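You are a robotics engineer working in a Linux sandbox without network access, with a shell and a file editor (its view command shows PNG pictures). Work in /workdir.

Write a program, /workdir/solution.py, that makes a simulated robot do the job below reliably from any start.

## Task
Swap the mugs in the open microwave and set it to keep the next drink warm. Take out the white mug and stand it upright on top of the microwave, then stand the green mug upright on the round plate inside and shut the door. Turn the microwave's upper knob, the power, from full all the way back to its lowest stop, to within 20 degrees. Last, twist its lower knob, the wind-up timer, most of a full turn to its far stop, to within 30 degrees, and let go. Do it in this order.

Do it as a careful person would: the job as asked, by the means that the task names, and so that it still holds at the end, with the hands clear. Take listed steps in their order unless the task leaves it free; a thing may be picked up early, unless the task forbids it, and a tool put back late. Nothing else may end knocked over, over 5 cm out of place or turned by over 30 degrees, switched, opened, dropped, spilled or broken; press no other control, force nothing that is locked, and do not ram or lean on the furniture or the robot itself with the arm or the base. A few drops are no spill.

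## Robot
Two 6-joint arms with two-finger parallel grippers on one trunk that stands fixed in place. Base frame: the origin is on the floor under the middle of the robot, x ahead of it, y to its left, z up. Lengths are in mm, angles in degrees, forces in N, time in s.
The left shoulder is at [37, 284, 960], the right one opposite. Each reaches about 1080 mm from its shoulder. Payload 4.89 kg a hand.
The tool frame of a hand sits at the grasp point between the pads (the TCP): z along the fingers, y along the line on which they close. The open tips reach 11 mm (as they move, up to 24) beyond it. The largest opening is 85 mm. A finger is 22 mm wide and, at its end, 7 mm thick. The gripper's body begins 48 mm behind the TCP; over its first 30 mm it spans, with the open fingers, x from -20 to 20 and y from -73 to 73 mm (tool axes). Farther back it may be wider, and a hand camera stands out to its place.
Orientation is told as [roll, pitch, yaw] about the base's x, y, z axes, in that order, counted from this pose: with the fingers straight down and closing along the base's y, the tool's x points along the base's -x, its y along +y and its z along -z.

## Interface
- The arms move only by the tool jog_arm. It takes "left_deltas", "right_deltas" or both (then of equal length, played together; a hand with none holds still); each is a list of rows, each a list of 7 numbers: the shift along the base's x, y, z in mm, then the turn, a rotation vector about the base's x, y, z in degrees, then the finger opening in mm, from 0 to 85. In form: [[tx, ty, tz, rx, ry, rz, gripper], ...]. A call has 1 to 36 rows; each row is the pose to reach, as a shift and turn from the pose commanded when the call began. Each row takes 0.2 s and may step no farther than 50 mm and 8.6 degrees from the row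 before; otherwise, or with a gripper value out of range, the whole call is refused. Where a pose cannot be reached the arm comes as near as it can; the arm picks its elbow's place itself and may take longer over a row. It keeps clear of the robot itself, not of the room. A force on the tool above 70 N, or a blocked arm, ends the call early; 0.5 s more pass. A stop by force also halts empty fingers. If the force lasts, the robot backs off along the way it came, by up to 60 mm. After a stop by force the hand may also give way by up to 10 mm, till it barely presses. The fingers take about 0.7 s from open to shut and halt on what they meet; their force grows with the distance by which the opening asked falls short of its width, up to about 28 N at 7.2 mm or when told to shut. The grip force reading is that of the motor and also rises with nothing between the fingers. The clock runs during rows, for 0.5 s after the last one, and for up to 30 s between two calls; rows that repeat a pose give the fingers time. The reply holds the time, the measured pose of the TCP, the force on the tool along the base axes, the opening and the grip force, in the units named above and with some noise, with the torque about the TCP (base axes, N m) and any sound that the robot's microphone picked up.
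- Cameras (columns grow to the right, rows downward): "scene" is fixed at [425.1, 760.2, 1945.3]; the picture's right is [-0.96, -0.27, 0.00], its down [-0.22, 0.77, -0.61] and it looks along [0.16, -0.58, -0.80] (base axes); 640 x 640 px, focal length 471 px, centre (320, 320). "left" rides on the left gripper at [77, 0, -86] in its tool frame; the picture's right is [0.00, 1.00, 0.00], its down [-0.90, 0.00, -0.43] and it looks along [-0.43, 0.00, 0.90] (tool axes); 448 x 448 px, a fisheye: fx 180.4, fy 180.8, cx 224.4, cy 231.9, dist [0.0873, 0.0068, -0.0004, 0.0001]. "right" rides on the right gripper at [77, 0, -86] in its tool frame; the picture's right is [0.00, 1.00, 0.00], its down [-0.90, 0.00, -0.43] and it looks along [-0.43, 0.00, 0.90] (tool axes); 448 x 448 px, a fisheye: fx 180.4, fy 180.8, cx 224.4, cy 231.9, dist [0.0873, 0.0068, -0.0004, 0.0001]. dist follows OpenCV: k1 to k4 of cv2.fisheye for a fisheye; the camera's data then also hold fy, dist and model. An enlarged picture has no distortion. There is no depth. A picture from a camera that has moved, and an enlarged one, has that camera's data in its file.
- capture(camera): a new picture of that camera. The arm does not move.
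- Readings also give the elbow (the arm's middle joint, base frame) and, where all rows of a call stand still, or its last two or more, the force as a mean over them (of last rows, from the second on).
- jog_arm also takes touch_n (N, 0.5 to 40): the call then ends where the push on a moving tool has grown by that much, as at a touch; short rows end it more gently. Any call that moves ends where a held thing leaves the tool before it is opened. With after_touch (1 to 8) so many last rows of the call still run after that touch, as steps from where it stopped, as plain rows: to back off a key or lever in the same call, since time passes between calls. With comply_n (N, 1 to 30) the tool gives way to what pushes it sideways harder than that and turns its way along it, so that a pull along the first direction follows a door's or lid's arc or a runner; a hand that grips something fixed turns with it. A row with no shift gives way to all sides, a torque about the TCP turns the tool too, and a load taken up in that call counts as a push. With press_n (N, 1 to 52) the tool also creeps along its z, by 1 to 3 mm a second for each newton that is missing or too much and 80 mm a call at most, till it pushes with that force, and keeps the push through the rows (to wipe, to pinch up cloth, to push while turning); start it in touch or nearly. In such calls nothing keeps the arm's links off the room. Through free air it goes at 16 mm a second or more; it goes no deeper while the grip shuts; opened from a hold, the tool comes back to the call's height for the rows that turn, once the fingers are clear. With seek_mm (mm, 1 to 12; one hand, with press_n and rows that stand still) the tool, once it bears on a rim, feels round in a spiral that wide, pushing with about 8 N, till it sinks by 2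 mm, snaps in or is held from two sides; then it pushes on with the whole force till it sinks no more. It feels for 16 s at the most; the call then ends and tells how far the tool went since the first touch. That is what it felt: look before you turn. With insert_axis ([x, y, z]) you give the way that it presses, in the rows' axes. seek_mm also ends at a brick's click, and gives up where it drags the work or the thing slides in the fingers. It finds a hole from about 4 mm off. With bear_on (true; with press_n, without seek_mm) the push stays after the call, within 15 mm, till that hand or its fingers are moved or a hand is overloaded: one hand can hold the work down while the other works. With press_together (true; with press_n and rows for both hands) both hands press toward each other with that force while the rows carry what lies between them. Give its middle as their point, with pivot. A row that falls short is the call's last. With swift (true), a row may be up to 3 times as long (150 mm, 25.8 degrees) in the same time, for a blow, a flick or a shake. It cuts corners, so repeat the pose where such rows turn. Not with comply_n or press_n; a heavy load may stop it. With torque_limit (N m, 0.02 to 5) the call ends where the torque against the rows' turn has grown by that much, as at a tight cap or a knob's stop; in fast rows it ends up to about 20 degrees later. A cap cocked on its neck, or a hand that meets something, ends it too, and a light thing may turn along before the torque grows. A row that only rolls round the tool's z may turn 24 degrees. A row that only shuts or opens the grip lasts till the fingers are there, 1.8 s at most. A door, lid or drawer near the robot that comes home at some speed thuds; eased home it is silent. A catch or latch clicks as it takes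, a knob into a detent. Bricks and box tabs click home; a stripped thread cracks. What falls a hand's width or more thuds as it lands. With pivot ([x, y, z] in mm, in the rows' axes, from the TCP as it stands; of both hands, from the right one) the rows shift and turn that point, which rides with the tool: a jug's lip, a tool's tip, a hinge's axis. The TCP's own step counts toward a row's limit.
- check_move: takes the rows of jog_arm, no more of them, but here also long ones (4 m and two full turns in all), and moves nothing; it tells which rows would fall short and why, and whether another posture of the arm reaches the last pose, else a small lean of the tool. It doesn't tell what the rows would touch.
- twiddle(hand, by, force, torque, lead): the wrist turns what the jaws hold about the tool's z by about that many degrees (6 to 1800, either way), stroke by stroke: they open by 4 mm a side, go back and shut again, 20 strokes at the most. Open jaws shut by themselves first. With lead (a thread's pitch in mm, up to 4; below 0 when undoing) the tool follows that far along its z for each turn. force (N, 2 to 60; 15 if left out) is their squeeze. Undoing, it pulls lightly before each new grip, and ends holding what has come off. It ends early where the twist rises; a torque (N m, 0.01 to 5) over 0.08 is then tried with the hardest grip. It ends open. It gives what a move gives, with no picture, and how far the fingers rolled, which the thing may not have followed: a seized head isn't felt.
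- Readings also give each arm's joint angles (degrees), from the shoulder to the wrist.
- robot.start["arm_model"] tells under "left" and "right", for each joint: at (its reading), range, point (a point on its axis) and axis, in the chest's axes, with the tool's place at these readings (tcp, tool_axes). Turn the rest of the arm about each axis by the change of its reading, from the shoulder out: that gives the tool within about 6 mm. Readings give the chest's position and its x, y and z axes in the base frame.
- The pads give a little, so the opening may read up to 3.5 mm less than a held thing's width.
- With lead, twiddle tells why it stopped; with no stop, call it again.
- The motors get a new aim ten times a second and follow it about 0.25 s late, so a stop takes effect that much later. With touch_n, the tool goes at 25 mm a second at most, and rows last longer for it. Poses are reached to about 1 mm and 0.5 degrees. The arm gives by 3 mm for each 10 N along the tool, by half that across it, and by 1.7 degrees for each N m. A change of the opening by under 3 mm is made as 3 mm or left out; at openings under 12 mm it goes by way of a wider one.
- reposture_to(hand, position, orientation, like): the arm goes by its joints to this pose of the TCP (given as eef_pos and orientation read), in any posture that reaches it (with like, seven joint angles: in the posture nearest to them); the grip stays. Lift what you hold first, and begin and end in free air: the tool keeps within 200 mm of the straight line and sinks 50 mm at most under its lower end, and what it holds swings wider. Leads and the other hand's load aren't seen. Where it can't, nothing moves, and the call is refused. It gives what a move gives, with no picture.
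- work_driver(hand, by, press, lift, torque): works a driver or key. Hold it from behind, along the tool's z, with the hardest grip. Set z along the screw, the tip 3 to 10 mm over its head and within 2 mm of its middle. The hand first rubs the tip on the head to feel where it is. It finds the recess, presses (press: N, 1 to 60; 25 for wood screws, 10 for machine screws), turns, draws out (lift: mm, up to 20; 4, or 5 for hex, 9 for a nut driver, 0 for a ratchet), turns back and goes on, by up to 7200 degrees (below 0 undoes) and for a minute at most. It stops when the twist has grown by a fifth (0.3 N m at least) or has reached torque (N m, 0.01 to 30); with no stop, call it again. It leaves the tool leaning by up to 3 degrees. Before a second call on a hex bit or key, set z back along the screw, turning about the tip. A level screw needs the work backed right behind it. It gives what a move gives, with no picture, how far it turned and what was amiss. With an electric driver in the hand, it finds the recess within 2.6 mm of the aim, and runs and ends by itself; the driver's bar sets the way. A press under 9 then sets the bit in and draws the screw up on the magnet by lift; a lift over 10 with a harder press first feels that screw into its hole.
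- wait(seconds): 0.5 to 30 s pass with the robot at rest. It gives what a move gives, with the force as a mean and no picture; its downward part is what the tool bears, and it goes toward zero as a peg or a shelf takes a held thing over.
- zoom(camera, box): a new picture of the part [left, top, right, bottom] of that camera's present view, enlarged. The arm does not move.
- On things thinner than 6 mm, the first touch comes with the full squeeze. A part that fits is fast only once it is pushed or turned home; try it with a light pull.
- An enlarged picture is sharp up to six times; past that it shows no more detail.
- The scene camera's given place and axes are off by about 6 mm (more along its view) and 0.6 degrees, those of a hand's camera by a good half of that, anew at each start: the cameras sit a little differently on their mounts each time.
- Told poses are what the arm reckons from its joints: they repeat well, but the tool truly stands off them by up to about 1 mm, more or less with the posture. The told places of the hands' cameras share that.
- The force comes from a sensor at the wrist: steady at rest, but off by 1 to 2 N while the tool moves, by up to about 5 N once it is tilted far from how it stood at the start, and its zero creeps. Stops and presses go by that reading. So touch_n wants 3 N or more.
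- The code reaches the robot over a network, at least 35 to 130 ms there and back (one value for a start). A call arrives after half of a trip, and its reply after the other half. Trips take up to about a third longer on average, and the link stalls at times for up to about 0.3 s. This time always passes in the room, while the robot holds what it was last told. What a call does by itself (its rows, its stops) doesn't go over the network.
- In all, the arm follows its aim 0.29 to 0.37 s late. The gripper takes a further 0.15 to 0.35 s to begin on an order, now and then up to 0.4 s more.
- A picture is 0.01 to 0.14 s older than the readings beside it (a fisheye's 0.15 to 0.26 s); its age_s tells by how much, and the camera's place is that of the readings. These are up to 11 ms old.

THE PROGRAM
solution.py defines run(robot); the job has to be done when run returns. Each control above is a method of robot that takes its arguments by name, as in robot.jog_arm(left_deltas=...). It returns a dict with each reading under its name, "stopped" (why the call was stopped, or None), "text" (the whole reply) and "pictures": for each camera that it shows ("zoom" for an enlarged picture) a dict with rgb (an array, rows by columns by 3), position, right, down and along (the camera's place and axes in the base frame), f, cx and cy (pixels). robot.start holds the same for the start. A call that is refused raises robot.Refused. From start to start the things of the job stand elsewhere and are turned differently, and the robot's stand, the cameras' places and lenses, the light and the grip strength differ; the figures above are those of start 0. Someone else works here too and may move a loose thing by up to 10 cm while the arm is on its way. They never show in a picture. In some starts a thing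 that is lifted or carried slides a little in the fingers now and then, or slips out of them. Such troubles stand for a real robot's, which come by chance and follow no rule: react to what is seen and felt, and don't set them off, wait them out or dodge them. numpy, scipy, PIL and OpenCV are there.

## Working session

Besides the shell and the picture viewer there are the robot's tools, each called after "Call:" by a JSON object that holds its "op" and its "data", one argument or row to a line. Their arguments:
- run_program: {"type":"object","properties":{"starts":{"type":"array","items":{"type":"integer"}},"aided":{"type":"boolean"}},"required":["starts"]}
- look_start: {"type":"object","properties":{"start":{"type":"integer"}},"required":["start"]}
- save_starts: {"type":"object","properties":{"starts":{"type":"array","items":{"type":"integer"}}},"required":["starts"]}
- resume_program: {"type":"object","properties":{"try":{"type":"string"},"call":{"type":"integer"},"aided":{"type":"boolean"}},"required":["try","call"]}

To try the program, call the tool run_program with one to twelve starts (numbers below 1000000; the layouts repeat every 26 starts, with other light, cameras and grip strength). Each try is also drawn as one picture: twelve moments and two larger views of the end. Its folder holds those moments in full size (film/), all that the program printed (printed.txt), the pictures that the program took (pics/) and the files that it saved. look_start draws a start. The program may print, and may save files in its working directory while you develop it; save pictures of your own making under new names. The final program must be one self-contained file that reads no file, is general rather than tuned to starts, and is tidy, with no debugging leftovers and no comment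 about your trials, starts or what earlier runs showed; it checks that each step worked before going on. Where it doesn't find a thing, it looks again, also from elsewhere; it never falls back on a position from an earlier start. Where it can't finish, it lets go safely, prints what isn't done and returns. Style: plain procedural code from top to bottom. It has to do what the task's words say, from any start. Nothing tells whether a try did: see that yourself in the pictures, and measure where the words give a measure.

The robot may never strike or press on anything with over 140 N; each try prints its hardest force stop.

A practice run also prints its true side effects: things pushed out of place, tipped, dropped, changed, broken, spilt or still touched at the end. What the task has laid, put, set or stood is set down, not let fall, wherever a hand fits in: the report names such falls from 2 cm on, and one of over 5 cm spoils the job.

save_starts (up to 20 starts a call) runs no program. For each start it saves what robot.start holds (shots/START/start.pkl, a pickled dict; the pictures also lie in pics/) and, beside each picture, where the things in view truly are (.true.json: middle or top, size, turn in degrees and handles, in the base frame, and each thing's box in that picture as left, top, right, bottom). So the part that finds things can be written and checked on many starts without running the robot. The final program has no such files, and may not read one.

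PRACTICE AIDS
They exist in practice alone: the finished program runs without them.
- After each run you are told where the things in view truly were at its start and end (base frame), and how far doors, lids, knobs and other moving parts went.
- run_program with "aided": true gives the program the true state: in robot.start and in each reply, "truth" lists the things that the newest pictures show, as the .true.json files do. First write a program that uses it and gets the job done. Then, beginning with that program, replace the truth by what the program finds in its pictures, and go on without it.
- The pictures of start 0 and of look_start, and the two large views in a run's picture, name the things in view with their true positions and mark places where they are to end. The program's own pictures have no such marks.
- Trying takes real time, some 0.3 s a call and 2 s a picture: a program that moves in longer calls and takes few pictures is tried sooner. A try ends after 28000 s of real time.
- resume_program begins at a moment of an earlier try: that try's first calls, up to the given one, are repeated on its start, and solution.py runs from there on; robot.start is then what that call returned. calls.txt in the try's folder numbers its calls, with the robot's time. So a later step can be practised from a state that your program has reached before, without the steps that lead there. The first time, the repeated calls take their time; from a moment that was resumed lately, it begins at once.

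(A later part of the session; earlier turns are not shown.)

```bash
cd /workdir && ls && wc -l src/*.py dev/*.py && cat src/10_model.py
```

```text
dev
pics
runs
shots
solution.py
src
start0
  196 src/10_model.py
  234 src/20_plan.py
   81 src/25_plan2.py
   98 src/30_move.py
   40 src/40_see.py
  234 src/50_job.py
   22 dev/aided.py
   44 dev/base.py
    3 dev/build.py
   20 dev/doortest.py
   74 dev/feas.py
   45 dev/log.py
    9 dev/mont.py
   26 dev/plantest.py
   15 dev/summ.py
   18 dev/t1.py
    8 dev/t2.py
   18 dev/t3.py
   15 dev/truth.py
   46 dev/vis.py
   28 dev/wire.py
   12 dev/x_carry.py
   12 dev/x_common.py
   24 dev/x_door.py
   14 dev/x_hook.py
   47 dev/x_knob.py
   28 dev/x_self.py
 1411 total
"""Swap the mugs in the microwave, shut its door, turn the power down and wind up the timer.

A pose is (x, y, z, yaw, pitch, roll): the TCP, the bearing of the fingers, their slope below the
horizon and the turn about them; at roll 0 the camera hangs under the hand.
The oven's frame has its origin on the counter under the middle of the opening, x pointing inward.
A mug is (x, y, z, bearing of the handle), at the middle of its foot.
"""
import itertools

import cv2
import numpy as np
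from scipy.optimize import least_squares
from scipy.spatial.distance import cdist
from scipy.spatial.transform import Rotation

UP, RAISE = np.eye(3)[2], np.eye(6)[2]
SIDE = {"left": 1.0, "right": -1.0}
OTHER = {"left": "right", "right": "left"}
OPEN = 85.0

# The robot: link lengths, joint limits with a reserve, and its stand as boxes.
UPPER_ARM, FOREARM, WRIST_OFFSET, WRIST_LINK, TOOL_LENGTH = 425.0, 392.0, 134.0, 100.0, 242.0
HOUSING, CAMERA = 77.0, np.array([77.0, 0.0, -86.0])
JOINT_LOW = np.array([-165, -90, 12, -60, 15, -172])
JOINT_HIGH = np.array([165, 107, 163, 225, 143, 172])
STAND = np.array([[(-200, -570, 0), (165, 570, 800)], [(-125, -30, 0), (-60, 30, 2000)]], np.float32)

# The microwave and its surroundings, in the oven's frame.
PLATE, PLATE_RADIUS, TOP = np.array([148.0, 0.0, 52.0]), 124.0, 270.0
HINGE, DOOR_OPEN, AJAR = np.array([-32.0, 181.0, 0.0]), 100.0, 8.0
POWER_KNOB, TIMER_KNOB = np.array([-62.0, -221.0, 194.0]), np.array([-62.0, -221.0, 97.0])
ROOM = np.array([
    [(-4, -277, 0), (324, -155, TOP)], [(-4, 155, 0), (324, 183, TOP)],
    [(-2, -277, 241), (324, 183, TOP)], [(-5, -277, 0), (324, 183, 40)],
    [(294, -277, 0), (324, 183, TOP)], [(-32, -277, 0), (0, -165, TOP)],
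    [(-62, -241, 77), (0, -201, 214)], [(-50, -1400, -980), (600, 240, 0)],
    [(-130, -1400, -980), (0, 240, -55)], [(320, -1400, 450), (600, 300, 900)],
    [(425, -1400, 0), (600, -277, 250)]], np.float32)
DOOR = np.array([[(-2, -34, 12), (346, 0, TOP)], [(308, 0, 45), (324, 46, 235)]], np.float32)

# The mugs: the handle is a tube along these (radius, height) points.
MUG_RADIUS, MUG_HEIGHT, TUBE = 39.0, 90.0, 5.5
HANDLE = np.array([(42, 73.5), (50, 73.5), (58, 73.5), (66, 70), (71, 64), (72.5, 56), (72.5, 48),
                   (72.5, 40), (70, 32), (64, 26), (56, 22), (49, 19), (42, 17)])


# ---------------------------------------------------------------- geometry

def heading(degrees):
    angle = np.radians(degrees)
    return np.stack([np.cos(angle), np.sin(angle), np.zeros_like(angle)], -1)


def spin(degrees):
    return Rotation.from_euler("z", degrees, degrees=True).as_matrix()


def wrap(degrees):
    return (degrees + 180.0) % 360.0 - 180.0


def grid(*values):
    return np.array(list(itertools.product(*values)), float).reshape(-1, len(values))


def from_oven(job, points):
    return job["oven"][:3] + np.asarray(points, float) @ spin(job["oven"][3]).T


def to_oven(job, points):
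    return (points - job["oven"][:3]) @ spin(job["oven"][3])


def tool_axes(poses):
    """For each pose, the matrix whose columns are the tool's axes."""
    pitch, roll = np.radians(poses[..., 4:5]), np.radians(poses[..., 5:6])
    z = heading(poses[..., 3]) * np.cos(pitch) - UP * np.sin(pitch)
    y = heading(poses[..., 3] + 90)
    x = np.cross(y, z)
    return np.stack([x * np.cos(roll) + y * np.sin(roll), y * np.cos(roll) - x * np.sin(roll), z], -1)


def arm_spheres(job, hand, poses, axes):
    """Inverse kinematics: the room left to the joint limits, and spheres that cover the arm."""
    def dot(a, b):
        return (a * b).sum(1)

    mirror = np.array([1.0, SIDE[hand], 1.0])
    tool_x, tool_z = axes[:, :, 0] * mirror, axes[:, :, 2] * mirror
    wrist = (poses[:, :3] - job["base"][hand]) * mirror - TOOL_LENGTH * tool_z
    reach = np.hypot(wrist[:, 0], wrist[:, 1])
    swing = np.degrees(np.arctan2(wrist[:, 1], wrist[:, 0]) + np.arcsin(WRIST_OFFSET / np.maximum(reach, WRIST_OFFSET)))
    outward, inward = heading(swing), heading(swing - 90)
    tilt = np.arctan2(-dot(tool_z, outward), -tool_z[:, 2])
    link = outward * np.cos(tilt)[:, None] - UP * np.sin(tilt)[:, None]
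    end = wrist - WRIST_LINK * link - (WRIST_OFFSET - 7) * inward
    far, high = dot(end, outward), end[:, 2]
    bend = np.arccos(np.clip((far**2 + high**2 - UPPER_ARM**2 - FOREARM**2) / (2 * UPPER_ARM * FOREARM), -1, 1))
    lean = np.arctan2(far, high) - np.arctan2(FOREARM * np.sin(bend), UPPER_ARM + FOREARM * np.cos(bend))
    joints = np.degrees(np.stack([np.radians(swing), lean, bend, lean + bend - tilt,
                                  np.arccos(np.clip(dot(tool_z, inward), -1, 1)),
                                  np.arctan2(dot(np.cross(link, tool_x), tool_z), -dot(link, tool_x))], 1))
    folded = np.maximum(joints[:, 3] - 25, 95 - joints[:, 4])
    slack = np.minimum(4 * np.c_[joints - JOINT_LOW, JOINT_HIGH - joints, folded].min(1), reach - 165)
    elbow = UPPER_ARM * (outward * np.sin(lean)[:, None] + UP * np.cos(lean)[:, None])
    links = [(138 * inward, elbow + 138 * inward, 72, 7), (elbow + 7 * inward, end, 66, 10),
             (end, wrist - WRIST_LINK * link, 42, 4), (wrist - 50 * link, wrist, 42, 2),
             (wrist - 25 * tool_z, wrist + 100 * tool_z, 40, 7)]
    centres = np.concatenate([np.linspace(a, b, count, axis=1) for a, b, _, count in links], 1)
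    radii = np.concatenate([[radius] * count for _, _, radius, count in links])
    return slack, centres * mirror + job["base"][hand], radii


def robot_gap(job, hand, centres, radii):
    """Distance from an arm's spheres to the stand and to the other arm where that is parked."""
    parked = job["parking"][OTHER[hand]][None]
    _, others, sizes = arm_spheres(job, OTHER[hand], parked, tool_axes(parked))
    others = np.vstack([others[0], job["base"][OTHER[hand]], parked[0, :3] - 50 * tool_axes(parked)[0, :, 2]])
    apart = cdist(centres[:, 7:].reshape(-1, 3), others) - np.r_[sizes, HOUSING, 100] - 10
    return (np.minimum(apart.min(1).reshape(centres[:, 7:, 0].shape), box_gap(centres[:, 7:], STAND)) - radii[7:]).min(1)


def hand_boxes(opening):
    """One half (y > 0) of the gripper with its camera, as boxes in the tool frame."""
    pad, tip = opening / 2, 24 - 13 * (opening / OPEN) ** 2
    return np.array([[(-11, pad, tip - 38), (11, pad + 14, tip)],
                     [(-19, max(pad - 2.5, 0), -95), (19, max(pad + 32.5, 58), tip - 40)],
                     [(-19, 25, -70), (19, 40, -43)], [(-20, 0, -65), (20, 40, -48)],
                     [(-28, 0, -80), (28, 30, -65)], [(-38, 0, -140), (38, 20, -80)],
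                     [(66, 0, -112), (97, 13, -83)], [(-53, 0, -119), (-28, 18, -81)]], np.float32)


def mug_spheres(mug):
    """Small spheres that cover a mug's wall and handle."""
    rings = [heading(np.arange(0, 360, 15.0)) * (MUG_RADIUS - 2) + UP * z for z in (2, 30, 50, 70, 88)]
    handle = heading(mug[3]) * HANDLE[:, :1] + UP * HANDLE[:, 1:]
    return mug[:3] + np.concatenate(rings + [handle]), np.r_[np.full(120, 2.0), np.full(len(HANDLE), TUBE)]


def box_gap(points, boxes):
    """Signed distance from each point to the nearest box."""
    x, y, z = np.ascontiguousarray(np.moveaxis(points, -1, 0), np.float32)
    gap = np.full(x.shape, 1e4, np.float32)
    for low, high in boxes:
        a, b, c = [np.maximum(low[i] - v, v - high[i]) for i, v in enumerate((x, y, z))]
        inside = np.minimum(np.maximum(np.maximum(a, b), c), 0)
        gap = np.minimum(gap, inside + np.sqrt(np.maximum(a, 0)**2 + np.maximum(b, 0)**2 + np.maximum(c, 0)**2))
    return gap


def post_gap(points, foot, radius, height):
    return np.maximum(np.hypot(points[..., 0] - foot[0], points[..., 1] - foot[1]) - radius,
                      np.maximum(points[..., 2] - foot[2] - height, foot[2] - points[..., 2]))


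def room_gap(job, points, door):
    """Distance from points (poses x points x 3) to the furniture, the door and the clutter."""
    local = to_oven(job, points)
    angle = np.reshape(door, (-1, 1))
    on_door = np.stack([((local - HINGE) * way).sum(-1) for way in (heading(-90 - angle), heading(180 - angle), UP)], -1)
    return np.minimum.reduce([box_gap(local, ROOM), box_gap(local, job["clutter"]), box_gap(on_door, DOOR),
                              post_gap(local, PLATE * [1, 1, 0], PLATE_RADIUS, PLATE[2])])


def hand_to_mug_gap(poses, axes, mug, opening=OPEN):
    centres, radii = mug_spheres(mug)
    local = (centres - poses[:, None, :3]) @ axes
    local[..., 1] = np.abs(local[..., 1])
    return (box_gap(local, hand_boxes(opening)) - radii).min(1)


def clearance(job, hand, poses, mugs=None, load=None, opening=OPEN, door=None):
    """For each pose, the room that arm, hand and load have. Close passes by a mug count for more than they are."""
    door = job["door"] if door is None else door
    axes = tool_axes(poses)
    slack, centres, radii = arm_spheres(job, hand, poses, axes)
    corners = np.concatenate([grid((low[0], high[0]), (-high[1], high[1]), (low[2], high[2]))
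                              for low, high in hand_boxes(opening)[[0, 1, 5, 6, 7]]])
    if load is not None:
        corners = np.concatenate([corners, load])
    tool = poses[:, None, :3] + corners @ axes.transpose(0, 2, 1)
    padding = np.r_[np.zeros(40), np.full(len(corners) - 40, 3.0)]
    gaps = [slack, (room_gap(job, centres, door) - radii).min(1), (room_gap(job, tool, door) + padding).min(1),
            robot_gap(job, hand, centres, radii)]
    for mug in (job["mugs"] if mugs is None else mugs).values():
        gaps.append((post_gap(centres, mug, MUG_RADIUS + 25, MUG_HEIGHT) - radii)[:, :-2].min(1))
        near = np.linalg.norm(poses[:, :3] - mug[:3], axis=1) < 300
        gap = np.full(len(poses), 1e4)
        if near.any():
            gap[near] = hand_to_mug_gap(poses[near], axes[near], mug, opening)
        if load is not None:
            gap = np.minimum(gap, post_gap(tool[:, 40:], mug, 2 * MUG_RADIUS, MUG_HEIGHT).min(1))
        gaps.append(gap + np.minimum(2 * gap, 7))
    return np.minimum.reduce(gaps)
```

```bash
cd /workdir && cat src/20_plan.py src/25_plan2.py
```

```text
# ---------------------------------------------------------------- planning

def step_size(change):
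    """One length for shifts and turns together."""
    return np.maximum(np.linalg.norm(change[..., :3], axis=-1), 6 * np.linalg.norm(change[..., 3:], axis=-1))


def densify(path, spacing):
    parts = [np.linspace(a, b, int(step_size(b - a) / spacing) + 2)[1:] for a, b in zip(path, path[1:])]
    return np.concatenate([path[:1]] + parts)


def free_route(job, hand, start, goal, **scene):
    """A way with room to spare between two poses, by trees grown from both ends; None if there is none."""
    ends = clearance(job, hand, np.array([start, goal]), **scene)

    def advance(a, b, wanted):
        poses = densify(np.array([a, b]), 14)
        needed = np.minimum(ends[0] - 2 + step_size(poses - start) / 10, ends[1] - 2 + step_size(poses - goal) / 10)
        blocked = np.nonzero(clearance(job, hand, poses, **scene) < np.minimum(needed, wanted))[0]
        return poses[max(blocked[0] - 2, 0)] if len(blocked) else b

    random = np.random.default_rng(0)
    spread = np.array([130, 130, 130, 20, 15, 0] if scene.get("load") is None else [110, 110, 25, 20, 0, 0])
    trees, target = [[start[None]], [goal[None]]], goal
    for count in range(400):
        wanted = 30 if count < 150 else 14
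        for tree in trees[::-1] if count % 2 else trees:
            branch = tree[step_size(np.array([branch[-1] for branch in tree]) - target).argmin()]
            target = advance(branch[-1], target, wanted)
            tree.append(np.vstack([branch, target]))
        if np.array_equal(trees[0][-1][-1], trees[1][-1][-1]):
            break
        target = start + (goal - start) * random.uniform() + random.normal(size=6) * spread * random.uniform(0.2, 1.6)
    else:
        return None
    route = np.concatenate([trees[0][-1], trees[1][-1][-2::-1]])
    for _ in range(2):
        stops = densify(route[::-1], 70)
        kept = [0]
        while kept[-1] < len(stops) - 1:
            ahead = range(len(stops) - 1, kept[-1], -1)
            kept.append(next((i for i in ahead if np.array_equal(advance(stops[kept[-1]], stops[i], wanted), stops[i])), ahead[-1]))
        route = stops[kept]
    return route


def way_out(job, hand, pose, **scene):
    """The roomiest way back from a tight pose into free air, found by a beam search, and its least clearance."""
    tilts = (0,) if scene.get("load") is not None else (-1, 0, 1)
    moves = grid((-3, 0, 3), (-4, -2, 0, 2), (-1.5, 0, 1.5), tilts)
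    effort = 0.02 * np.abs(moves / [3, 4, 1.5, 1]).sum(1)
    paths, costs, least = pose[None, None], np.zeros(1), np.full(1, np.inf)
    hopeless = min(clearance(job, hand, pose[None], **scene)[0] - 3, 0)
    for _ in range(50):
        last = paths[:, -1]
        shifts = np.c_[moves[:, 1], moves[:, 0], np.full(len(moves), -8)] @ tool_axes(last).transpose(0, 2, 1)
        turns = np.broadcast_to(np.c_[moves[:, 2:], np.zeros(len(moves))], shifts.shape)
        options = (last[:, None] + np.concatenate([shifts, turns], 2)).reshape(-1, 6)
        parent = np.repeat(np.arange(len(last)), len(moves))
        gap = clearance(job, hand, options, **scene)
        total = costs[parent] + np.exp(-np.minimum(gap, 40) / 5) * 20 - 0.02 * np.minimum(gap, 40) + np.tile(effort, len(last))
        order = np.argsort(total)
        _, first = np.unique(np.round(options[order] / [9, 6, 3, 3, 2, 1]), axis=0, return_index=True)
        keep = order[np.sort(first)[:4]]
        paths = np.concatenate([paths[parent[keep]], options[keep, None]], 1)
        costs, least = total[keep], np.minimum(least[parent[keep]], gap[keep])
        if gap[keep[0]] >= 30 or least[0] < hopeless:
            break
    return paths[0], least[0]


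def hold_poses(foot, holds):
    """Tool poses for holds (yaw, pitch, height, how far the TCP stays short of the axis) on a mug standing at foot."""
    return np.c_[foot - heading(holds[:, 0]) * holds[:, 3:4] + UP * holds[:, 2:3], holds[:, :2], np.zeros(len(holds))]


def load_points(mug, pose):
    """The outline of a held mug in the tool frame."""
    rings = [heading(np.arange(0, 360, 30.0)) * (MUG_RADIUS + 3) + UP * z for z in (0, MUG_HEIGHT)]
    handle = heading(mug[3]) * 2 * MUG_RADIUS + UP * np.array([[20], [80]])
    return (mug[:3] + np.concatenate(rings + [handle]) - pose[:3]) @ tool_axes(pose)


def firmness(holds):
    """How far the pads reach down the mug's wall."""
    return MUG_HEIGHT - holds[:, 2] + 11 / np.cos(np.radians(np.minimum(holds[:, 1], 45)))


def other_mugs(job, name):
    return {key: mug for key, mug in job["mugs"].items() if key != name}


def rank_holds(job, hand, name, holds):
    """The holds that fit on the mug where it stands, with a merit for each."""
    mug = job["mugs"][name]
    poses = hold_poses(mug[:3], holds)
    room = clearance(job, hand, poses, mugs=other_mugs(job, name))
    holds, poses, room = holds[room > 2], poses[room > 2], room[room > 2]
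    axes = tool_axes(poses)
    handle = heading(mug[3]) * HANDLE[:, :1] + UP * HANDLE[:, 1:] + mug[:3]
    snug = np.full(len(poses), 10.0)
    for back in range(0, 61, 10):
        local = (handle - poses[:, None, :3]) @ axes + [0, 0, back]
        local[..., 1] = np.abs(local[..., 1])
        snug = np.minimum(snug, box_gap(local, hand_boxes(OPEN)).min(1) - TUBE)
    keep = (snug > 1.5) & (hand_to_mug_gap(poses, axes, mug) > 1.5)
    merit = (10 * np.log(np.minimum(firmness(holds), 36)) + 5 * np.log(np.maximum(snug, 1))
             + 8 * np.log(np.minimum(room, 20)) - 0.4 * holds[:, 3])
    return holds[keep], merit[keep]


def rank_moves(job, hand, name, holds, spots, yaws, worth):
    """The best few ways to take the mug by one of the holds and stand it on one of the spots (x, y, z, cost).

    worth rates each spot for each bearing of the handle. Each way comes as a plan that still lacks its paths.
    """
    mug = job["mugs"][name]
    holds, merit = rank_holds(job, hand, name, holds)
    if not len(holds):
        return
    index, yaw = np.repeat(np.arange(len(spots)), len(yaws)), np.tile(yaws, len(spots))
    kinds, kind = np.unique(holds[:, 1:], axis=0, return_inverse=True)
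    fits = []
    for rest in kinds:
        poses = hold_poses(spots[index, :3], np.c_[yaw, np.tile(rest, (len(yaw), 1))])
        room = clearance(job, hand, poses + RAISE, mugs=other_mugs(job, name))
        fits.append(np.where(room > 3, 8 * np.log(np.clip(room, 1, 20)) - spots[index, 3], -np.inf))
    turn = yaw - holds[:, :1]
    ends = np.array(fits)[kind.ravel()] - 0.02 * np.abs(turn) + worth[index, np.round(mug[3] + turn).astype(int) % 360]
    merit = merit + ends.max(1)
    order = np.argsort(-merit)[:np.isfinite(merit).sum()]
    _, distinct = np.unique(np.round(holds[order, :3] / [12, 5, 10]), axis=0, return_index=True)
    for i in order[np.sort(distinct)[:12]]:
        j = ends[i].argmax()
        placed = np.r_[spots[index[j], :3], mug[3] + turn[i, j]]
        first, last = hold_poses(np.array([mug[:3], placed[:3]]), np.array([holds[i], np.r_[yaw[j], holds[i, 1:]]]))
        reach, room = way_out(job, hand, first)
        if room > 2 and way_out(job, hand, last, mugs={**job["mugs"], name: placed})[1] > 2:
            yield {"hand": hand, "hold": holds[i], "load": load_points(mug, first), "reach": reach[::-1],
                   "placed": placed, "last": last}


def plan_carry(job, hand, name, holds, spots, yaws, worth=None):
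    """Plan to lift the mug, carry it through free air and lower it; None if nothing fits."""
    mug = job["mugs"][name]
    rise = spots[0, 2] + 10 - mug[2] if to_oven(job, mug[:3])[2] < 10 else 1.5
    for plan in rank_moves(job, hand, name, holds, spots, yaws, np.zeros((len(spots), 360)) if worth is None else worth):
        scene = {"mugs": other_mugs(job, name), "load": plan["load"]}
        lift = way_out(job, hand, plan["reach"][-1] + rise * RAISE, **scene)[0]
        lift = densify(np.vstack([plan["reach"][-1] + 1.5 * RAISE, lift]), 9)
        lower = way_out(job, hand, plan["last"] + 5 * RAISE, **scene)[0][::-1]
        if clearance(job, hand, np.vstack([lift, lower]), **scene).min() > 2:
            carry = free_route(job, hand, lift[-1], lower[0], **scene)
            if carry is not None:
                return {**plan, "lift": lift, "carry": carry, "lower": lower}
    return None


def plan_shift(job, hand, name, holds, spots, yaws, worth):
    """Plan to move and turn a mug inside the oven, just clear of the plate; None if nothing fits."""
    for plan in rank_moves(job, hand, name, holds, spots, yaws, worth):
        first, last = plan["reach"][-1], plan["last"]
        for lag in (0.5, 0.2, 0.0):
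            middle = first + (last - first) * [0.5, 0.5, 0.5, lag, 0, 0]
            path = densify(np.array([first, middle, last]), 8) + 4 * RAISE
            if clearance(job, hand, path, mugs={}, load=plan["load"]).min() > 2.5:
                return {**plan, "lift": path[:1], "carry": path[:1], "lower": path}
    return None


def oven_spots(job, xs, ys, z, middle, cost):
    local = grid(xs, ys, [z])
    return np.c_[from_oven(job, local), cost * np.hypot(*(local[:, :2] - middle).T)]


def hook_holds(job, name, span):
    """Holds with one finger through the handle, flat enough to pass the oven's opening."""
    yaws = wrap(job["mugs"][name][3] - job["oven"][3] + np.outer([-1, 1], (82, 86, 90, 94, 98, 102, 106)).ravel())
    return grid(job["oven"][3] + yaws[np.abs(yaws) <= span], (19, 22, 24, 26, 28), (42, 44, 46, 48), (1,))


def pinch_holds(yaws):
    """Firm holds on the wall alone, flat enough to pass the oven's opening."""
    holds = grid(yaws, (10, 13, 16, 19, 22, 25, 28, 31), (49, 56, 62, 68, 74, 78, 81, 84), (1,))
    return holds[firmness(holds) >= 17.5]


def handiness(job, hand, spots):
    """For each spot and each bearing of the handle, how well a mug there could be hooked by that hand."""
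    yaws = job["oven"][3] + np.arange(-60, 61, 4.0)
    poses = hold_poses(np.repeat(spots[:, :3], len(yaws), axis=0), np.tile(grid(yaws, [25], [44], [1]), (len(spots), 1)))
    before = poses - np.c_[60 * tool_axes(poses)[:, :, 2], np.zeros((len(poses), 3))]
    room = np.minimum(*[clearance(job, hand, each, mugs={}) for each in (poses, before)]).reshape(len(spots), 1, -1)
    amiss = np.abs(np.abs(wrap(np.arange(360)[:, None] - yaws)) - 92)
    return (np.where(room > 5, 8 * np.log(np.clip(room, 1, 20)), -100) - 0.6 * amiss).max(2)


def plan_white(job, hand, patient):
    """From the oven to its top, hooked by the handle; where that does not fit yet, a shift on the plate first."""
    yaws = job["oven"][3] + np.arange(-52, 53, 4.0)
    top = oven_spots(job, (70, 95, 125, 160), (-150, -100, -47, 0, 50), TOP, (160, -47), 0.04)
    plan = plan_carry(job, hand, "white", hook_holds(job, "white", 52), top, yaws[1::3])
    if plan is not None and clearance(job, hand, plan["reach"]).min() >= 4.5:
        return plan
    if not patient:
        plan = plan or plan_carry(job, hand, "white", pinch_holds(yaws), top, yaws[1::3])
        if plan is not None:
            return plan
    light = grid(yaws, (8, 10, 12, 14, 16, 19, 22, 25, 28), (62, 74, 81, 84, 87, 90, 93), (2, 9, 15))
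    front = oven_spots(job, (76, 96), (-30, 0, 30), PLATE[2], (76, 0), 0.03)
    return plan_shift(job, hand, "white", light, front, yaws, handiness(job, hand, front)) or plan


def plan_green(job, hand, patient):
    """From the counter onto the plate, hooked by the handle; where that does not fit yet, to a handier place first."""
    around = job["oven"][3] + np.arange(-100, 101, 5.0)
    plate = oven_spots(job, (118, 133, 148), (-25, 0, 25), PLATE[2], PLATE[:2], 0.12)
    plan = plan_carry(job, hand, "green", hook_holds(job, "green", 100), plate, around[13:28])
    if plan is not None and clearance(job, hand, plan["reach"]).min() >= 4.5:
        return plan
    if not patient:
        plan = plan or plan_carry(job, hand, "green", pinch_holds(around), plate, around[13:28])
        if plan is not None:
            return plan
    spots = oven_spots(job, (15, 30), (-390, -430, -470, -510), 0, (30, -400), 0.02)
    spots = spots[box_gap(to_oven(job, spots[:, :3]), job["clutter"]) > 90]
    steep = grid(around[::2], (30, 40, 50, 60, 70), (62, 70, 78, 84), (1,))
    for helper in sorted(SIDE, key=lambda arm: np.linalg.norm(job["base"][arm] - job["mugs"]["green"][:3])):
        if len(spots):
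            staging = plan_carry(job, helper, "green", steep, spots, around[::2], handiness(job, hand, spots))
            if staging is not None:
                return staging
    return plan
def door_point(job, angle, along, out, height):
    """Points that ride with the door: along it from the hinge and out from its outer face."""
    return from_oven(job, HINGE + heading(-90 - angle) * along + heading(180 - angle) * np.reshape(out, (-1, 1)) + UP * height)


def tip_poses(points, yaw, pitch, roll=0.0):
    """Poses that put the tips of the shut fingers at the points."""
    poses = np.column_stack(np.broadcast_arrays(*np.transpose(points), yaw, pitch, roll))
    poses[:, :3] -= 24 * tool_axes(poses)[:, :, 2]
    return poses


def plan_swing(job, hand):
    """The arc on which the fingers, behind the door's top edge, push it furthest, and the door's angle after it.

    The arc begins above the door. It ends short where the door would meet the arm or its shoulder.
    """
    angles = np.r_[job["door"], job["door"], np.arange(job["door"] - 2, AJAR - 1, -2)]
    yaws = np.arange(-90, 151, 15.0)
    yaw, angle = np.repeat(yaws, len(angles)), np.tile(angles, len(yaws))
    best, best_merit = (None, job["door"]), 0.0
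    for along, pitch in grid((170, 210, 250, 280), (85, 70, 52, 38)):
        lean = np.maximum(np.cos(np.radians(180 - angle - yaw)), 0) / np.tan(np.radians(pitch))
        out = (13 + 25 * lean).reshape(len(yaws), -1)
        out[:, :2] = np.maximum(out[:, :2], 48)
        arcs = tip_poses(door_point(job, angle, along, out, TOP - 22), job["oven"][3] + yaw, pitch)
        arcs[::len(angles), 2] += 50
        slack, centres, radii = arm_spheres(job, hand, arcs, tool_axes(arcs))
        housing = job["base"][hand] + (centres[:, :1] - job["base"][hand]) * np.array([[0.13], [0.55]])
        room = np.minimum.reduce([slack, (room_gap(job, centres, angle) - radii).min(1),
                                  2 * (room_gap(job, housing, angle) - HOUSING).min(1),
                                  2 * clearance(job, hand, arcs, opening=0.0, door=0.0)])
        room = np.minimum.accumulate(room.reshape(len(yaws), -1), axis=1)
        last = np.maximum((room > 6).sum(1) - 1, 0)
        merit = (last > 1) * (30 * last + np.minimum(room[np.arange(len(yaws)), last], 45) + 0.04 * along + 0.2 * pitch - 0.03 * np.abs(yaws))
        i = merit.argmax()
        if merit[i] > best_merit:
            best, best_merit = (arcs.reshape(len(yaws), -1, 6)[i, :last[i] + 1], angles[last[i]]), merit[i]
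    return best


def arm_room(job, hand, poses):
    """The least room that the arm, without its hand, has in these poses."""
    slack, centres, radii = arm_spheres(job, hand, poses, tool_axes(poses))
    return min(3 * slack.min(), (room_gap(job, centres, job["door"]) - radii).min(), robot_gap(job, hand, centres, radii).min())


def plan_latch(job):
    """The hand, and its poses before, at and past the door's shut place, for the push above the door's handle."""
    options = []
    for hand, (yaw, pitch) in itertools.product(SIDE, grid((0, -20, 20), (35, 55))):
        out = 11 * np.sin(np.radians(pitch)) + np.array([30 + 6 * job["door"], 0, -8])
        poses = tip_poses(door_point(job, 0.0, 312, out, TOP - 17), job["oven"][3] + yaw, pitch)
        options.append((min(arm_room(job, hand, poses), 40) - 0.2 * abs(yaw) - 0.2 * pitch + (hand == job["hand"]), hand, poses))
    return max(options, key=lambda option: option[0])[1:]


def knob_poses(job, knob, depth, roll):
    """Level poses on a knob's axis, with the fingertips so deep past the front of its blade."""
    depth, roll = np.broadcast_arrays(np.atleast_1d(depth), roll)
    return tip_poses(from_oven(job, knob + depth[:, None] * [1.0, 0, 0]), job["oven"][3], 0.0, roll)


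def knob_hand(job, knob):
    """The hand with the most room to work the knob."""
    poses = knob_poses(job, knob, -8, np.linspace(-150, 150, 11))
    return max(SIDE, key=lambda hand: min(arm_room(job, hand, poses), 20) + (hand == "right"))


def vantages(job, hand, target, distance, yaw, pitch, roll=0.0):
    """Free poses from which the camera sees the target, the nearest to the wished one first."""
    offsets = np.random.default_rng(0).normal(size=(500, 5)) * np.linspace(0, 2.5, 500)[:, None]
    offsets = offsets[np.argsort(np.linalg.norm(offsets, axis=1))]
    wishes = np.array([job["oven"][3] + yaw, pitch, roll, distance, 12]) + offsets * [12, 8, 8, distance / 8, 8]
    poses = np.c_[np.zeros((len(wishes), 3)), wishes[:, :3]]
    aside = np.radians(np.clip(wishes[:, 4:], -15, 28))
    sight = (tool_axes(poses) @ np.c_[-np.sin(aside), 0 * aside, np.cos(aside)][..., None])[..., 0]
    eye = target - sight * wishes[:, 3:4]
    poses[:, :3] = eye - tool_axes(poses) @ CAMERA
    unhidden = room_gap({**job, "clutter": []}, np.linspace(eye, target - 70 * sight, 25, axis=1), job["door"]).min(1) > 25
    return poses[unhidden & (clearance(job, hand, poses) > 32)]
```

```bash
cd /workdir && cat src/30_move.py src/40_see.py src/50_job.py
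```

```text
# ---------------------------------------------------------------- moving

class Trouble(Exception):
    """The job cannot go on."""


def measured(job, hand):
    """The place and the axes of the tool, as last read."""
    turn = Rotation.from_euler("xyz", job["reading"][hand + "_orientation"], degrees=True)
    return np.array(job["reading"][hand + "_eef_pos"]), turn.as_matrix() * [-1, 1, -1]


def jog(robot, job, hand, poses, **limits):
    """Take the hand through the poses, one row each. Returns whether it arrived at the last."""
    poses = densify(np.vstack([job["pose"][hand], poses]), 43)[1:]
    for first in range(0, len(poses), 36):
        part = poses[first:first + 36]
        position, axes = measured(job, hand)
        turns = Rotation.from_matrix(tool_axes(part) @ axes.T).as_rotvec(degrees=True)
        rows = np.c_[part[:, :3] - position, turns, np.full(len(part), job["opening"][hand])]
        job["reading"] = robot.jog_arm(**{hand + "_deltas": rows.tolist()}, **limits)
        position, axes = measured(job, hand)
        passed = densify(np.vstack([job["pose"][hand], part]), 2)
        miss = np.linalg.norm(passed[:, :3] - position, axis=1) + 100 * np.linalg.norm(tool_axes(passed) - axes, axis=(1, 2))
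        if job["reading"]["stopped"] or miss[-1] > 15:
            job["pose"][hand] = np.r_[position, passed[miss.argmin(), 3:]]
            return False
        job["pose"][hand] = part[-1]
    return True


def glide(robot, job, hand, stops, pace=38.0, **limits):
    """Move in straight lines from stop to stop, easing in and out of each. The pace is the longest row."""
    stops = densify(np.vstack([job["pose"][hand], stops]), 22 * pace)
    batch = np.empty((0, 6))
    for a, b in zip(stops, stops[1:]):
        share = np.linspace(0, 1, int(1.5 * step_size(b - a) / pace) + 3)[1:, None]
        rows = a + (b - a) * share**2 * (3 - 2 * share)
        if len(batch) + len(rows) > 36:
            if not jog(robot, job, hand, batch, **limits):
                return False
            batch = batch[:0]
        batch = np.vstack([batch, rows])
    return jog(robot, job, hand, batch, **limits)


def set_fingers(robot, job, hand, opening):
    """Open or shut the fingers where the hand is. Returns the width that they reach."""
    job["opening"][hand] = float(opening)
    job["reading"] = robot.jog_arm(**{hand + "_deltas": [[0, 0, 0, 0, 0, 0, float(opening)]] * 5})
    return job["reading"][hand + "_gripper_width"]


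def set_down(robot, job, hand, path):
    """Lower the load along the path and on down. Returns whether something then bears it."""
    path = np.vstack([path, path[-1] - np.arange(1.5, 15, 1.5)[:, None] * RAISE])
    job["reading"] = robot.wait(seconds=0.6)
    carrying = job["reading"][hand + "_contact_force"][2]
    for _ in range(6):
        ahead = path[step_size(path - job["pose"][hand]).argmin() + 1:]
        if not len(ahead) or jog(robot, job, hand, ahead, touch_n=5):
            return False
        say(job, hand, "touch")
        jog(robot, job, hand, job["pose"][hand] - np.full((4, 1), 1.2) * RAISE)
        say(job, hand, f"nudged {carrying}")
        if job["reading"][hand + "_contact_force"][2] - carrying > 2.5:
            return True
    return False


def leave(robot, job, hand):
    """Bring the empty hand out of a tight place."""
    if clearance(job, hand, job["pose"][hand][None], opening=job["opening"][hand])[0] < 22:
        jog(robot, job, hand, way_out(job, hand, job["pose"][hand], opening=job["opening"][hand])[0][1:])


def travel(robot, job, hand, goals):
    """Take the empty hand, by a free route, to the first of the poses that it can get to."""
    for goal in np.resize(goals, (4, 6)):
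        leave(robot, job, hand)
        route = free_route(job, hand, job["pose"][hand], goal, opening=job["opening"][hand])
        if route is not None and glide(robot, job, hand, route[1:]):
            return
    raise Trouble(f"the {hand} arm cannot get where it is needed")


def park(robot, job, hand):
    if step_size(job["parking"][hand] - job["pose"][hand]) > 1:
        travel(robot, job, hand, job["parking"][hand])


def take_turn(robot, job, hand, opening=OPEN):
    """Get the other arm out of the way, and this hand's fingers ready where they can meet nothing."""
    park(robot, job, OTHER[hand])
    if job["opening"][hand] != opening:
        if clearance(job, hand, job["pose"][hand][None], opening=0.0)[0] < 30:
            park(robot, job, hand)
        set_fingers(robot, job, hand, opening)
# ---------------------------------------------------------------- seeing

def in_camera(job, view, points):
    """Points in the camera's frame, with the correction found for its mount."""
    mount = job["mounts"].get(view["hand"], np.zeros(6))
    local = (points - view["position"]) @ np.array([view["right"], view["down"], view["along"]]).T
    return (local - mount[:3]) @ Rotation.from_rotvec(mount[3:], degrees=True).as_matrix()


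def project(job, view, points):
    x, y, z = np.moveaxis(in_camera(job, view, points), -1, 0)
    if view.get("model") == "fisheye":
        radius = np.hypot(x, y) + 1e-9
        angle = np.minimum(np.arctan2(radius, z), 1.6)
        scale = angle * np.polyval([*view["dist"][::-1], 1], angle**2) / radius
    else:
        scale = 1 / np.maximum(z, 1.0)
    return np.stack([view["cx"] + view["f"] * x * scale, view["cy"] + view.get("fy", view["f"]) * y * scale], -1)


def look(robot, job, hand):
    job["reading"] = robot.wait(seconds=0.5)
    return {**robot.capture(camera=hand)["pictures"][hand], "hand": hand}


def enlarge(robot, job, view, target, span):
    """A closer picture of what lies within span mm around the target, from where the view was taken."""
    middle = project(job, view, target)
    half = np.clip(view["f"] * np.arctan2(span, np.linalg.norm(target - view["position"])), 38, 150)
    middle = np.clip(middle, half + 1, len(view["rgb"]) - half - 1)
    box = [int(value) for value in np.r_[middle - half, middle + half]]
    return {**robot.zoom(camera=view["hand"], box=box)["pictures"]["zoom"], "hand": view["hand"]}


def look_from(robot, job, hand, target, *wish):
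    poses = vantages(job, hand, target, *wish)
    if not len(poses):
        raise Trouble(f"the {hand} arm has no room to take a look")
    travel(robot, job, hand, poses)
    return look(robot, job, hand)
# ---------------------------------------------------------------- the steps

def find_oven(robot, job):
    """Find the lit opening from above, then measure it from close by with the hand that will reach in."""
    for hand in SIDE:
        glide(robot, job, hand, np.r_[job["base"][hand] + [310, -90 * SIDE[hand], 500], -10 * SIDE[hand], 55, 0])
    job["oven"] = rough_oven(job, [look(robot, job, hand) for hand in SIDE])
    job["hand"] = "left" if job["oven"][1] > 50 else "right"
    calibrate(robot, job, job["hand"])


def calibrate(robot, job, hand):
    """Fit the oven's place and the mount of this hand's camera to views from several sides."""
    take_turn(robot, job, hand)
    for yaw, pitch, roll in ((20, 35, 55), (-10, 35, -55), (5, 25, 0)):
        opening = from_oven(job, [0, 0, 140])
        view = look_from(robot, job, hand, opening, 300, yaw, pitch, roll)
        job["oven views"].append(view)
        keep('oven_zoom', enlarge(robot, job, view, opening, 230))
    fit_oven(job, hand)


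def find_white(robot, job):
    hand, middle = job["hand"], from_oven(job, PLATE + 45 * UP)
    take_turn(robot, job, hand)
    views = [enlarge(robot, job, look_from(robot, job, hand, middle, 380, yaw, 28), middle, 160) for yaw in (-10, 20)]
    job["mugs"]["white"] = find_mug(job, views, "white")


def find_green(robot, job):
    hand, middle = "right", from_oven(job, [170, -520, 0])
    take_turn(robot, job, hand)
    views = [look_from(robot, job, hand, middle, 480, yaw, 55) for yaw in (35, -5)]
    job["clutter"] = survey(job, views)
    keep('counter_zoom', enlarge(robot, job, views[1], middle, 300))
    mug = find_mug(job, views, "green")
    close = [enlarge(robot, job, views[1], mug[:3] + 45 * UP, 110)]
    job["mugs"]["green"] = mug
    close.append(enlarge(robot, job, look_from(robot, job, hand, mug[:3] + 45 * UP, 330, 25, 65), mug[:3] + 45 * UP, 110))
    job["mugs"]["green"] = find_mug(job, close, "green")


def see_again(robot, job, hand, name):
    """Look from here at a mug that should stand at its known place. Returns how far off it is, or None."""
    mug = job["mugs"][name]
    view = enlarge(robot, job, look(robot, job, hand), mug[:3] + 45 * UP, 100)
    seen = find_mug(job, [view], name)
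    if seen is None:
        return None
    job["mugs"][name] = seen
    return seen[:3] - mug[:3]


def holding(job, hand):
    return 72 < job["reading"][hand + "_gripper_width"] < 82


def move_mug(robot, job, name, plan):
    """Carry out a plan. Returns whether the mug was then seen standing where it was meant to."""
    hand = plan["hand"]
    if hand not in job["mounts"]:
        calibrate(robot, job, hand)
    take_turn(robot, job, hand)
    travel(robot, job, hand, plan["reach"][0])
    shift = see_again(robot, job, hand, name)
    say(job, hand, f"at reach {name} {plan['hold']} {shift}")
    if shift is None or np.linalg.norm(shift) > 4:
        return False
    shift = np.r_[shift, 0, 0, 0]
    arrived = jog(robot, job, hand, plan["reach"] + shift, touch_n=6)
    keep('hold', look(robot, job, hand))
    say(job, hand, "at hold")
    if not arrived:
        return False
    set_fingers(robot, job, hand, 0)
    say(job, hand, "gripped")
    if not holding(job, hand):
        set_fingers(robot, job, hand, OPEN)
        return False
    jog(robot, job, hand, densify(np.vstack([job["pose"][hand], plan["lift"] + shift]), 6)[1:])
    keep('lifted', look(robot, job, hand))
    say(job, hand, "lifted")
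    if holding(job, hand):
        glide(robot, job, hand, plan["carry"], 24)
        keep('carried', look(robot, job, hand))
        say(job, hand, "carried")
    if not holding(job, hand):
        set_fingers(robot, job, hand, OPEN)
        job["mugs"][name][:2] = job["pose"][hand][:2]
        keep('lost', look(robot, job, hand))
        return False
    if not set_down(robot, job, hand, plan["lower"]):
        print("!! not supported")
    keep('down', look(robot, job, hand))
    say(job, hand, f"touched {job['pose'][hand][2] - plan['hold'][2] - plan['placed'][2]:.1f}")
    set_fingers(robot, job, hand, OPEN)
    pose = job["pose"][hand]
    job["mugs"][name] = np.r_[pose[:2] + heading(pose[3])[:2] * plan["hold"][3], plan["placed"][2:]]
    leave(robot, job, hand)
    shift = see_again(robot, job, hand, name)
    say(job, hand, f"left it {shift}")
    return shift is not None


def bring(robot, job, name, find, make_plan, height):
    """Move a mug, in as many steps as it takes, until it stands at that height above the counter."""
    known = False
    for attempt in range(10):
        if not known:
            find(robot, job)
        if abs(to_oven(job, job["mugs"][name][:3])[2] - height) < 10:
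            return
        plan = make_plan(job, job["hand"], attempt < 5)
        known = plan is not None and move_mug(robot, job, name, plan)
    raise Trouble(f"the {name} mug could not be brought to its place")


def take_out_white(robot, job):
    bring(robot, job, "white", find_white, plan_white, TOP)


def put_in_green(robot, job):
    bring(robot, job, "green", find_green, plan_green, PLATE[2])


def swing_door(robot, job):
    """Push the door until it is ajar. Where the left shoulder is in its way, that arm tucks back and the right goes on."""
    for hand in (job["hand"], OTHER[job["hand"]]):
        arc, angle = plan_swing(job, hand)
        if arc is not None:
            take_turn(robot, job, hand, 0)
            travel(robot, job, hand, arc[0])
            if not jog(robot, job, hand, densify(arc, 12)[1:], touch_n=15):
                raise Trouble("something stops the door")
            say(job, hand, f"swung {angle}")
            job["door"] = angle
            leave(robot, job, hand)
        if job["door"] <= AJAR:
            return
        job["parking"]["left"] = np.r_[job["base"]["left"] + [-130, -150, 500], -90, 90, 0]
    raise Trouble("neither arm can swing the door")


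def shut_door(robot, job):
    """Press the door home, harder each time, and feel with a light touch whether it stays there."""
    swing_door(robot, job)
    hand, (before, shut, past) = plan_latch(job)
    take_turn(robot, job, hand, 0)
    travel(robot, job, hand, before)
    inward = heading(job["oven"][3])
    for force in (15, 28, 40, 40):
        for limit in (force, 4):
            glide(robot, job, hand, past, 6, touch_n=limit)
            gap = (shut[:3] - job["pose"][hand][:3]) @ inward
            say(job, hand, f"latch {limit} {gap:.1f}")
            glide(robot, job, hand, shut - np.r_[24 * inward, 0, 0, 0], 12)
        if gap < 5:
            job["door"] = 0.0
            return
    raise Trouble("the door does not latch")


def read_knob(robot, job, hand, knob):
    """The angle of a knob's pointer, clockwise from straight up."""
    target = from_oven(job, knob)
    for yaw in (0, 20, -20):
        angle = pointer_angle(job, enlarge(robot, job, look_from(robot, job, hand, target, 200, yaw, 14), target, 50), knob)
        if angle is not None:
            return angle
    raise Trouble("a knob's pointer cannot be seen")


def stroke(robot, job, hand, knob, angle, stop):
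    """Grip the knob's blade and turn it toward the stop as far as the wrist goes. Returns its angle then, and whether it stopped."""
    way = np.sign(stop - angle)
    roll = way * ((way * angle + 150) % 180 - 150)
    glide(robot, job, hand, knob_poses(job, knob, -8, [job["pose"][hand][5], roll]))
    glide(robot, job, hand, knob_poses(job, knob, 14, roll), 5, touch_n=4)
    say(job, hand, f"knob touch {to_oven(job, job['pose'][hand][:3]) - knob}")
    glide(robot, job, hand, job["pose"][hand] - np.r_[2 * heading(job["oven"][3]), 0, 0, 0], 5)
    stopped = not 5 < set_fingers(robot, job, hand, 0) < 13
    if not stopped:
        rest = abs(stop - angle)
        turns = np.r_[np.arange(7, rest - 25, 7), np.arange(max(rest - 25, 2), rest + 12, 2.5)]
        poses = job["pose"][hand] + way * np.outer(turns[turns <= 150 - way * roll], np.eye(6)[5])
        stopped = not jog(robot, job, hand, poses, torque_limit=0.25)
        angle += job["pose"][hand][5] - roll
    say(job, hand, f"stroke {angle}")
    set_fingers(robot, job, hand, 26)
    glide(robot, job, hand, knob_poses(job, knob, -8, job["pose"][hand][5]), 10)
    return angle, stopped or way * (angle - stop) > 0


def turn_knob(robot, job, knob, stop):
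    """Turn a knob, stroke by stroke, until it meets its stop and is seen to point there."""
    hand = knob_hand(job, knob)
    take_turn(robot, job, hand)
    for _ in range(5):
        angle = read_knob(robot, job, hand, knob)
        print("pointer", angle)
        if abs(angle - stop) < 8:
            return
        set_fingers(robot, job, hand, 26)
        travel(robot, job, hand, knob_poses(job, knob, -14, 0.0))
        for _ in range(3):
            angle, done = stroke(robot, job, hand, knob, angle, stop)
            if done:
                break
        glide(robot, job, hand, knob_poses(job, knob, [-8, -14], 0.0))
        set_fingers(robot, job, hand, OPEN)
    raise Trouble("the knob does not reach its stop")


def turn_power_down(robot, job):
    turn_knob(robot, job, POWER_KNOB, 0.0)


def wind_timer(robot, job):
    turn_knob(robot, job, TIMER_KNOB, 300.0)


def run(robot):
    start = robot.start
    job = {"reading": start, "door": DOOR_OPEN, "mugs": {}, "mounts": {}, "oven views": [],
           "clutter": np.array([[(-20, -1400, 0), (600, -277, 100)]], np.float32),
           "base": {hand: np.add(start["chest position"], start["arm_model"][hand]["point"][0]) for hand in SIDE},
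           "pose": {hand: np.r_[start[hand + "_eef_pos"], start[hand + "_orientation"][2], 90, 0] for hand in SIDE},
           "opening": dict.fromkeys(SIDE, OPEN)}
    job["parking"] = {hand: np.r_[job["base"][hand] + [290, 130 * SIDE[hand], 490], 25 * SIDE[hand], 70, 0] for hand in SIDE}
    begin(robot, job)
    for step in (find_oven, take_out_white, put_in_green, shut_door, turn_power_down, wind_timer):
        step(robot, job)
    for hand in SIDE:
        park(robot, job, hand)
```

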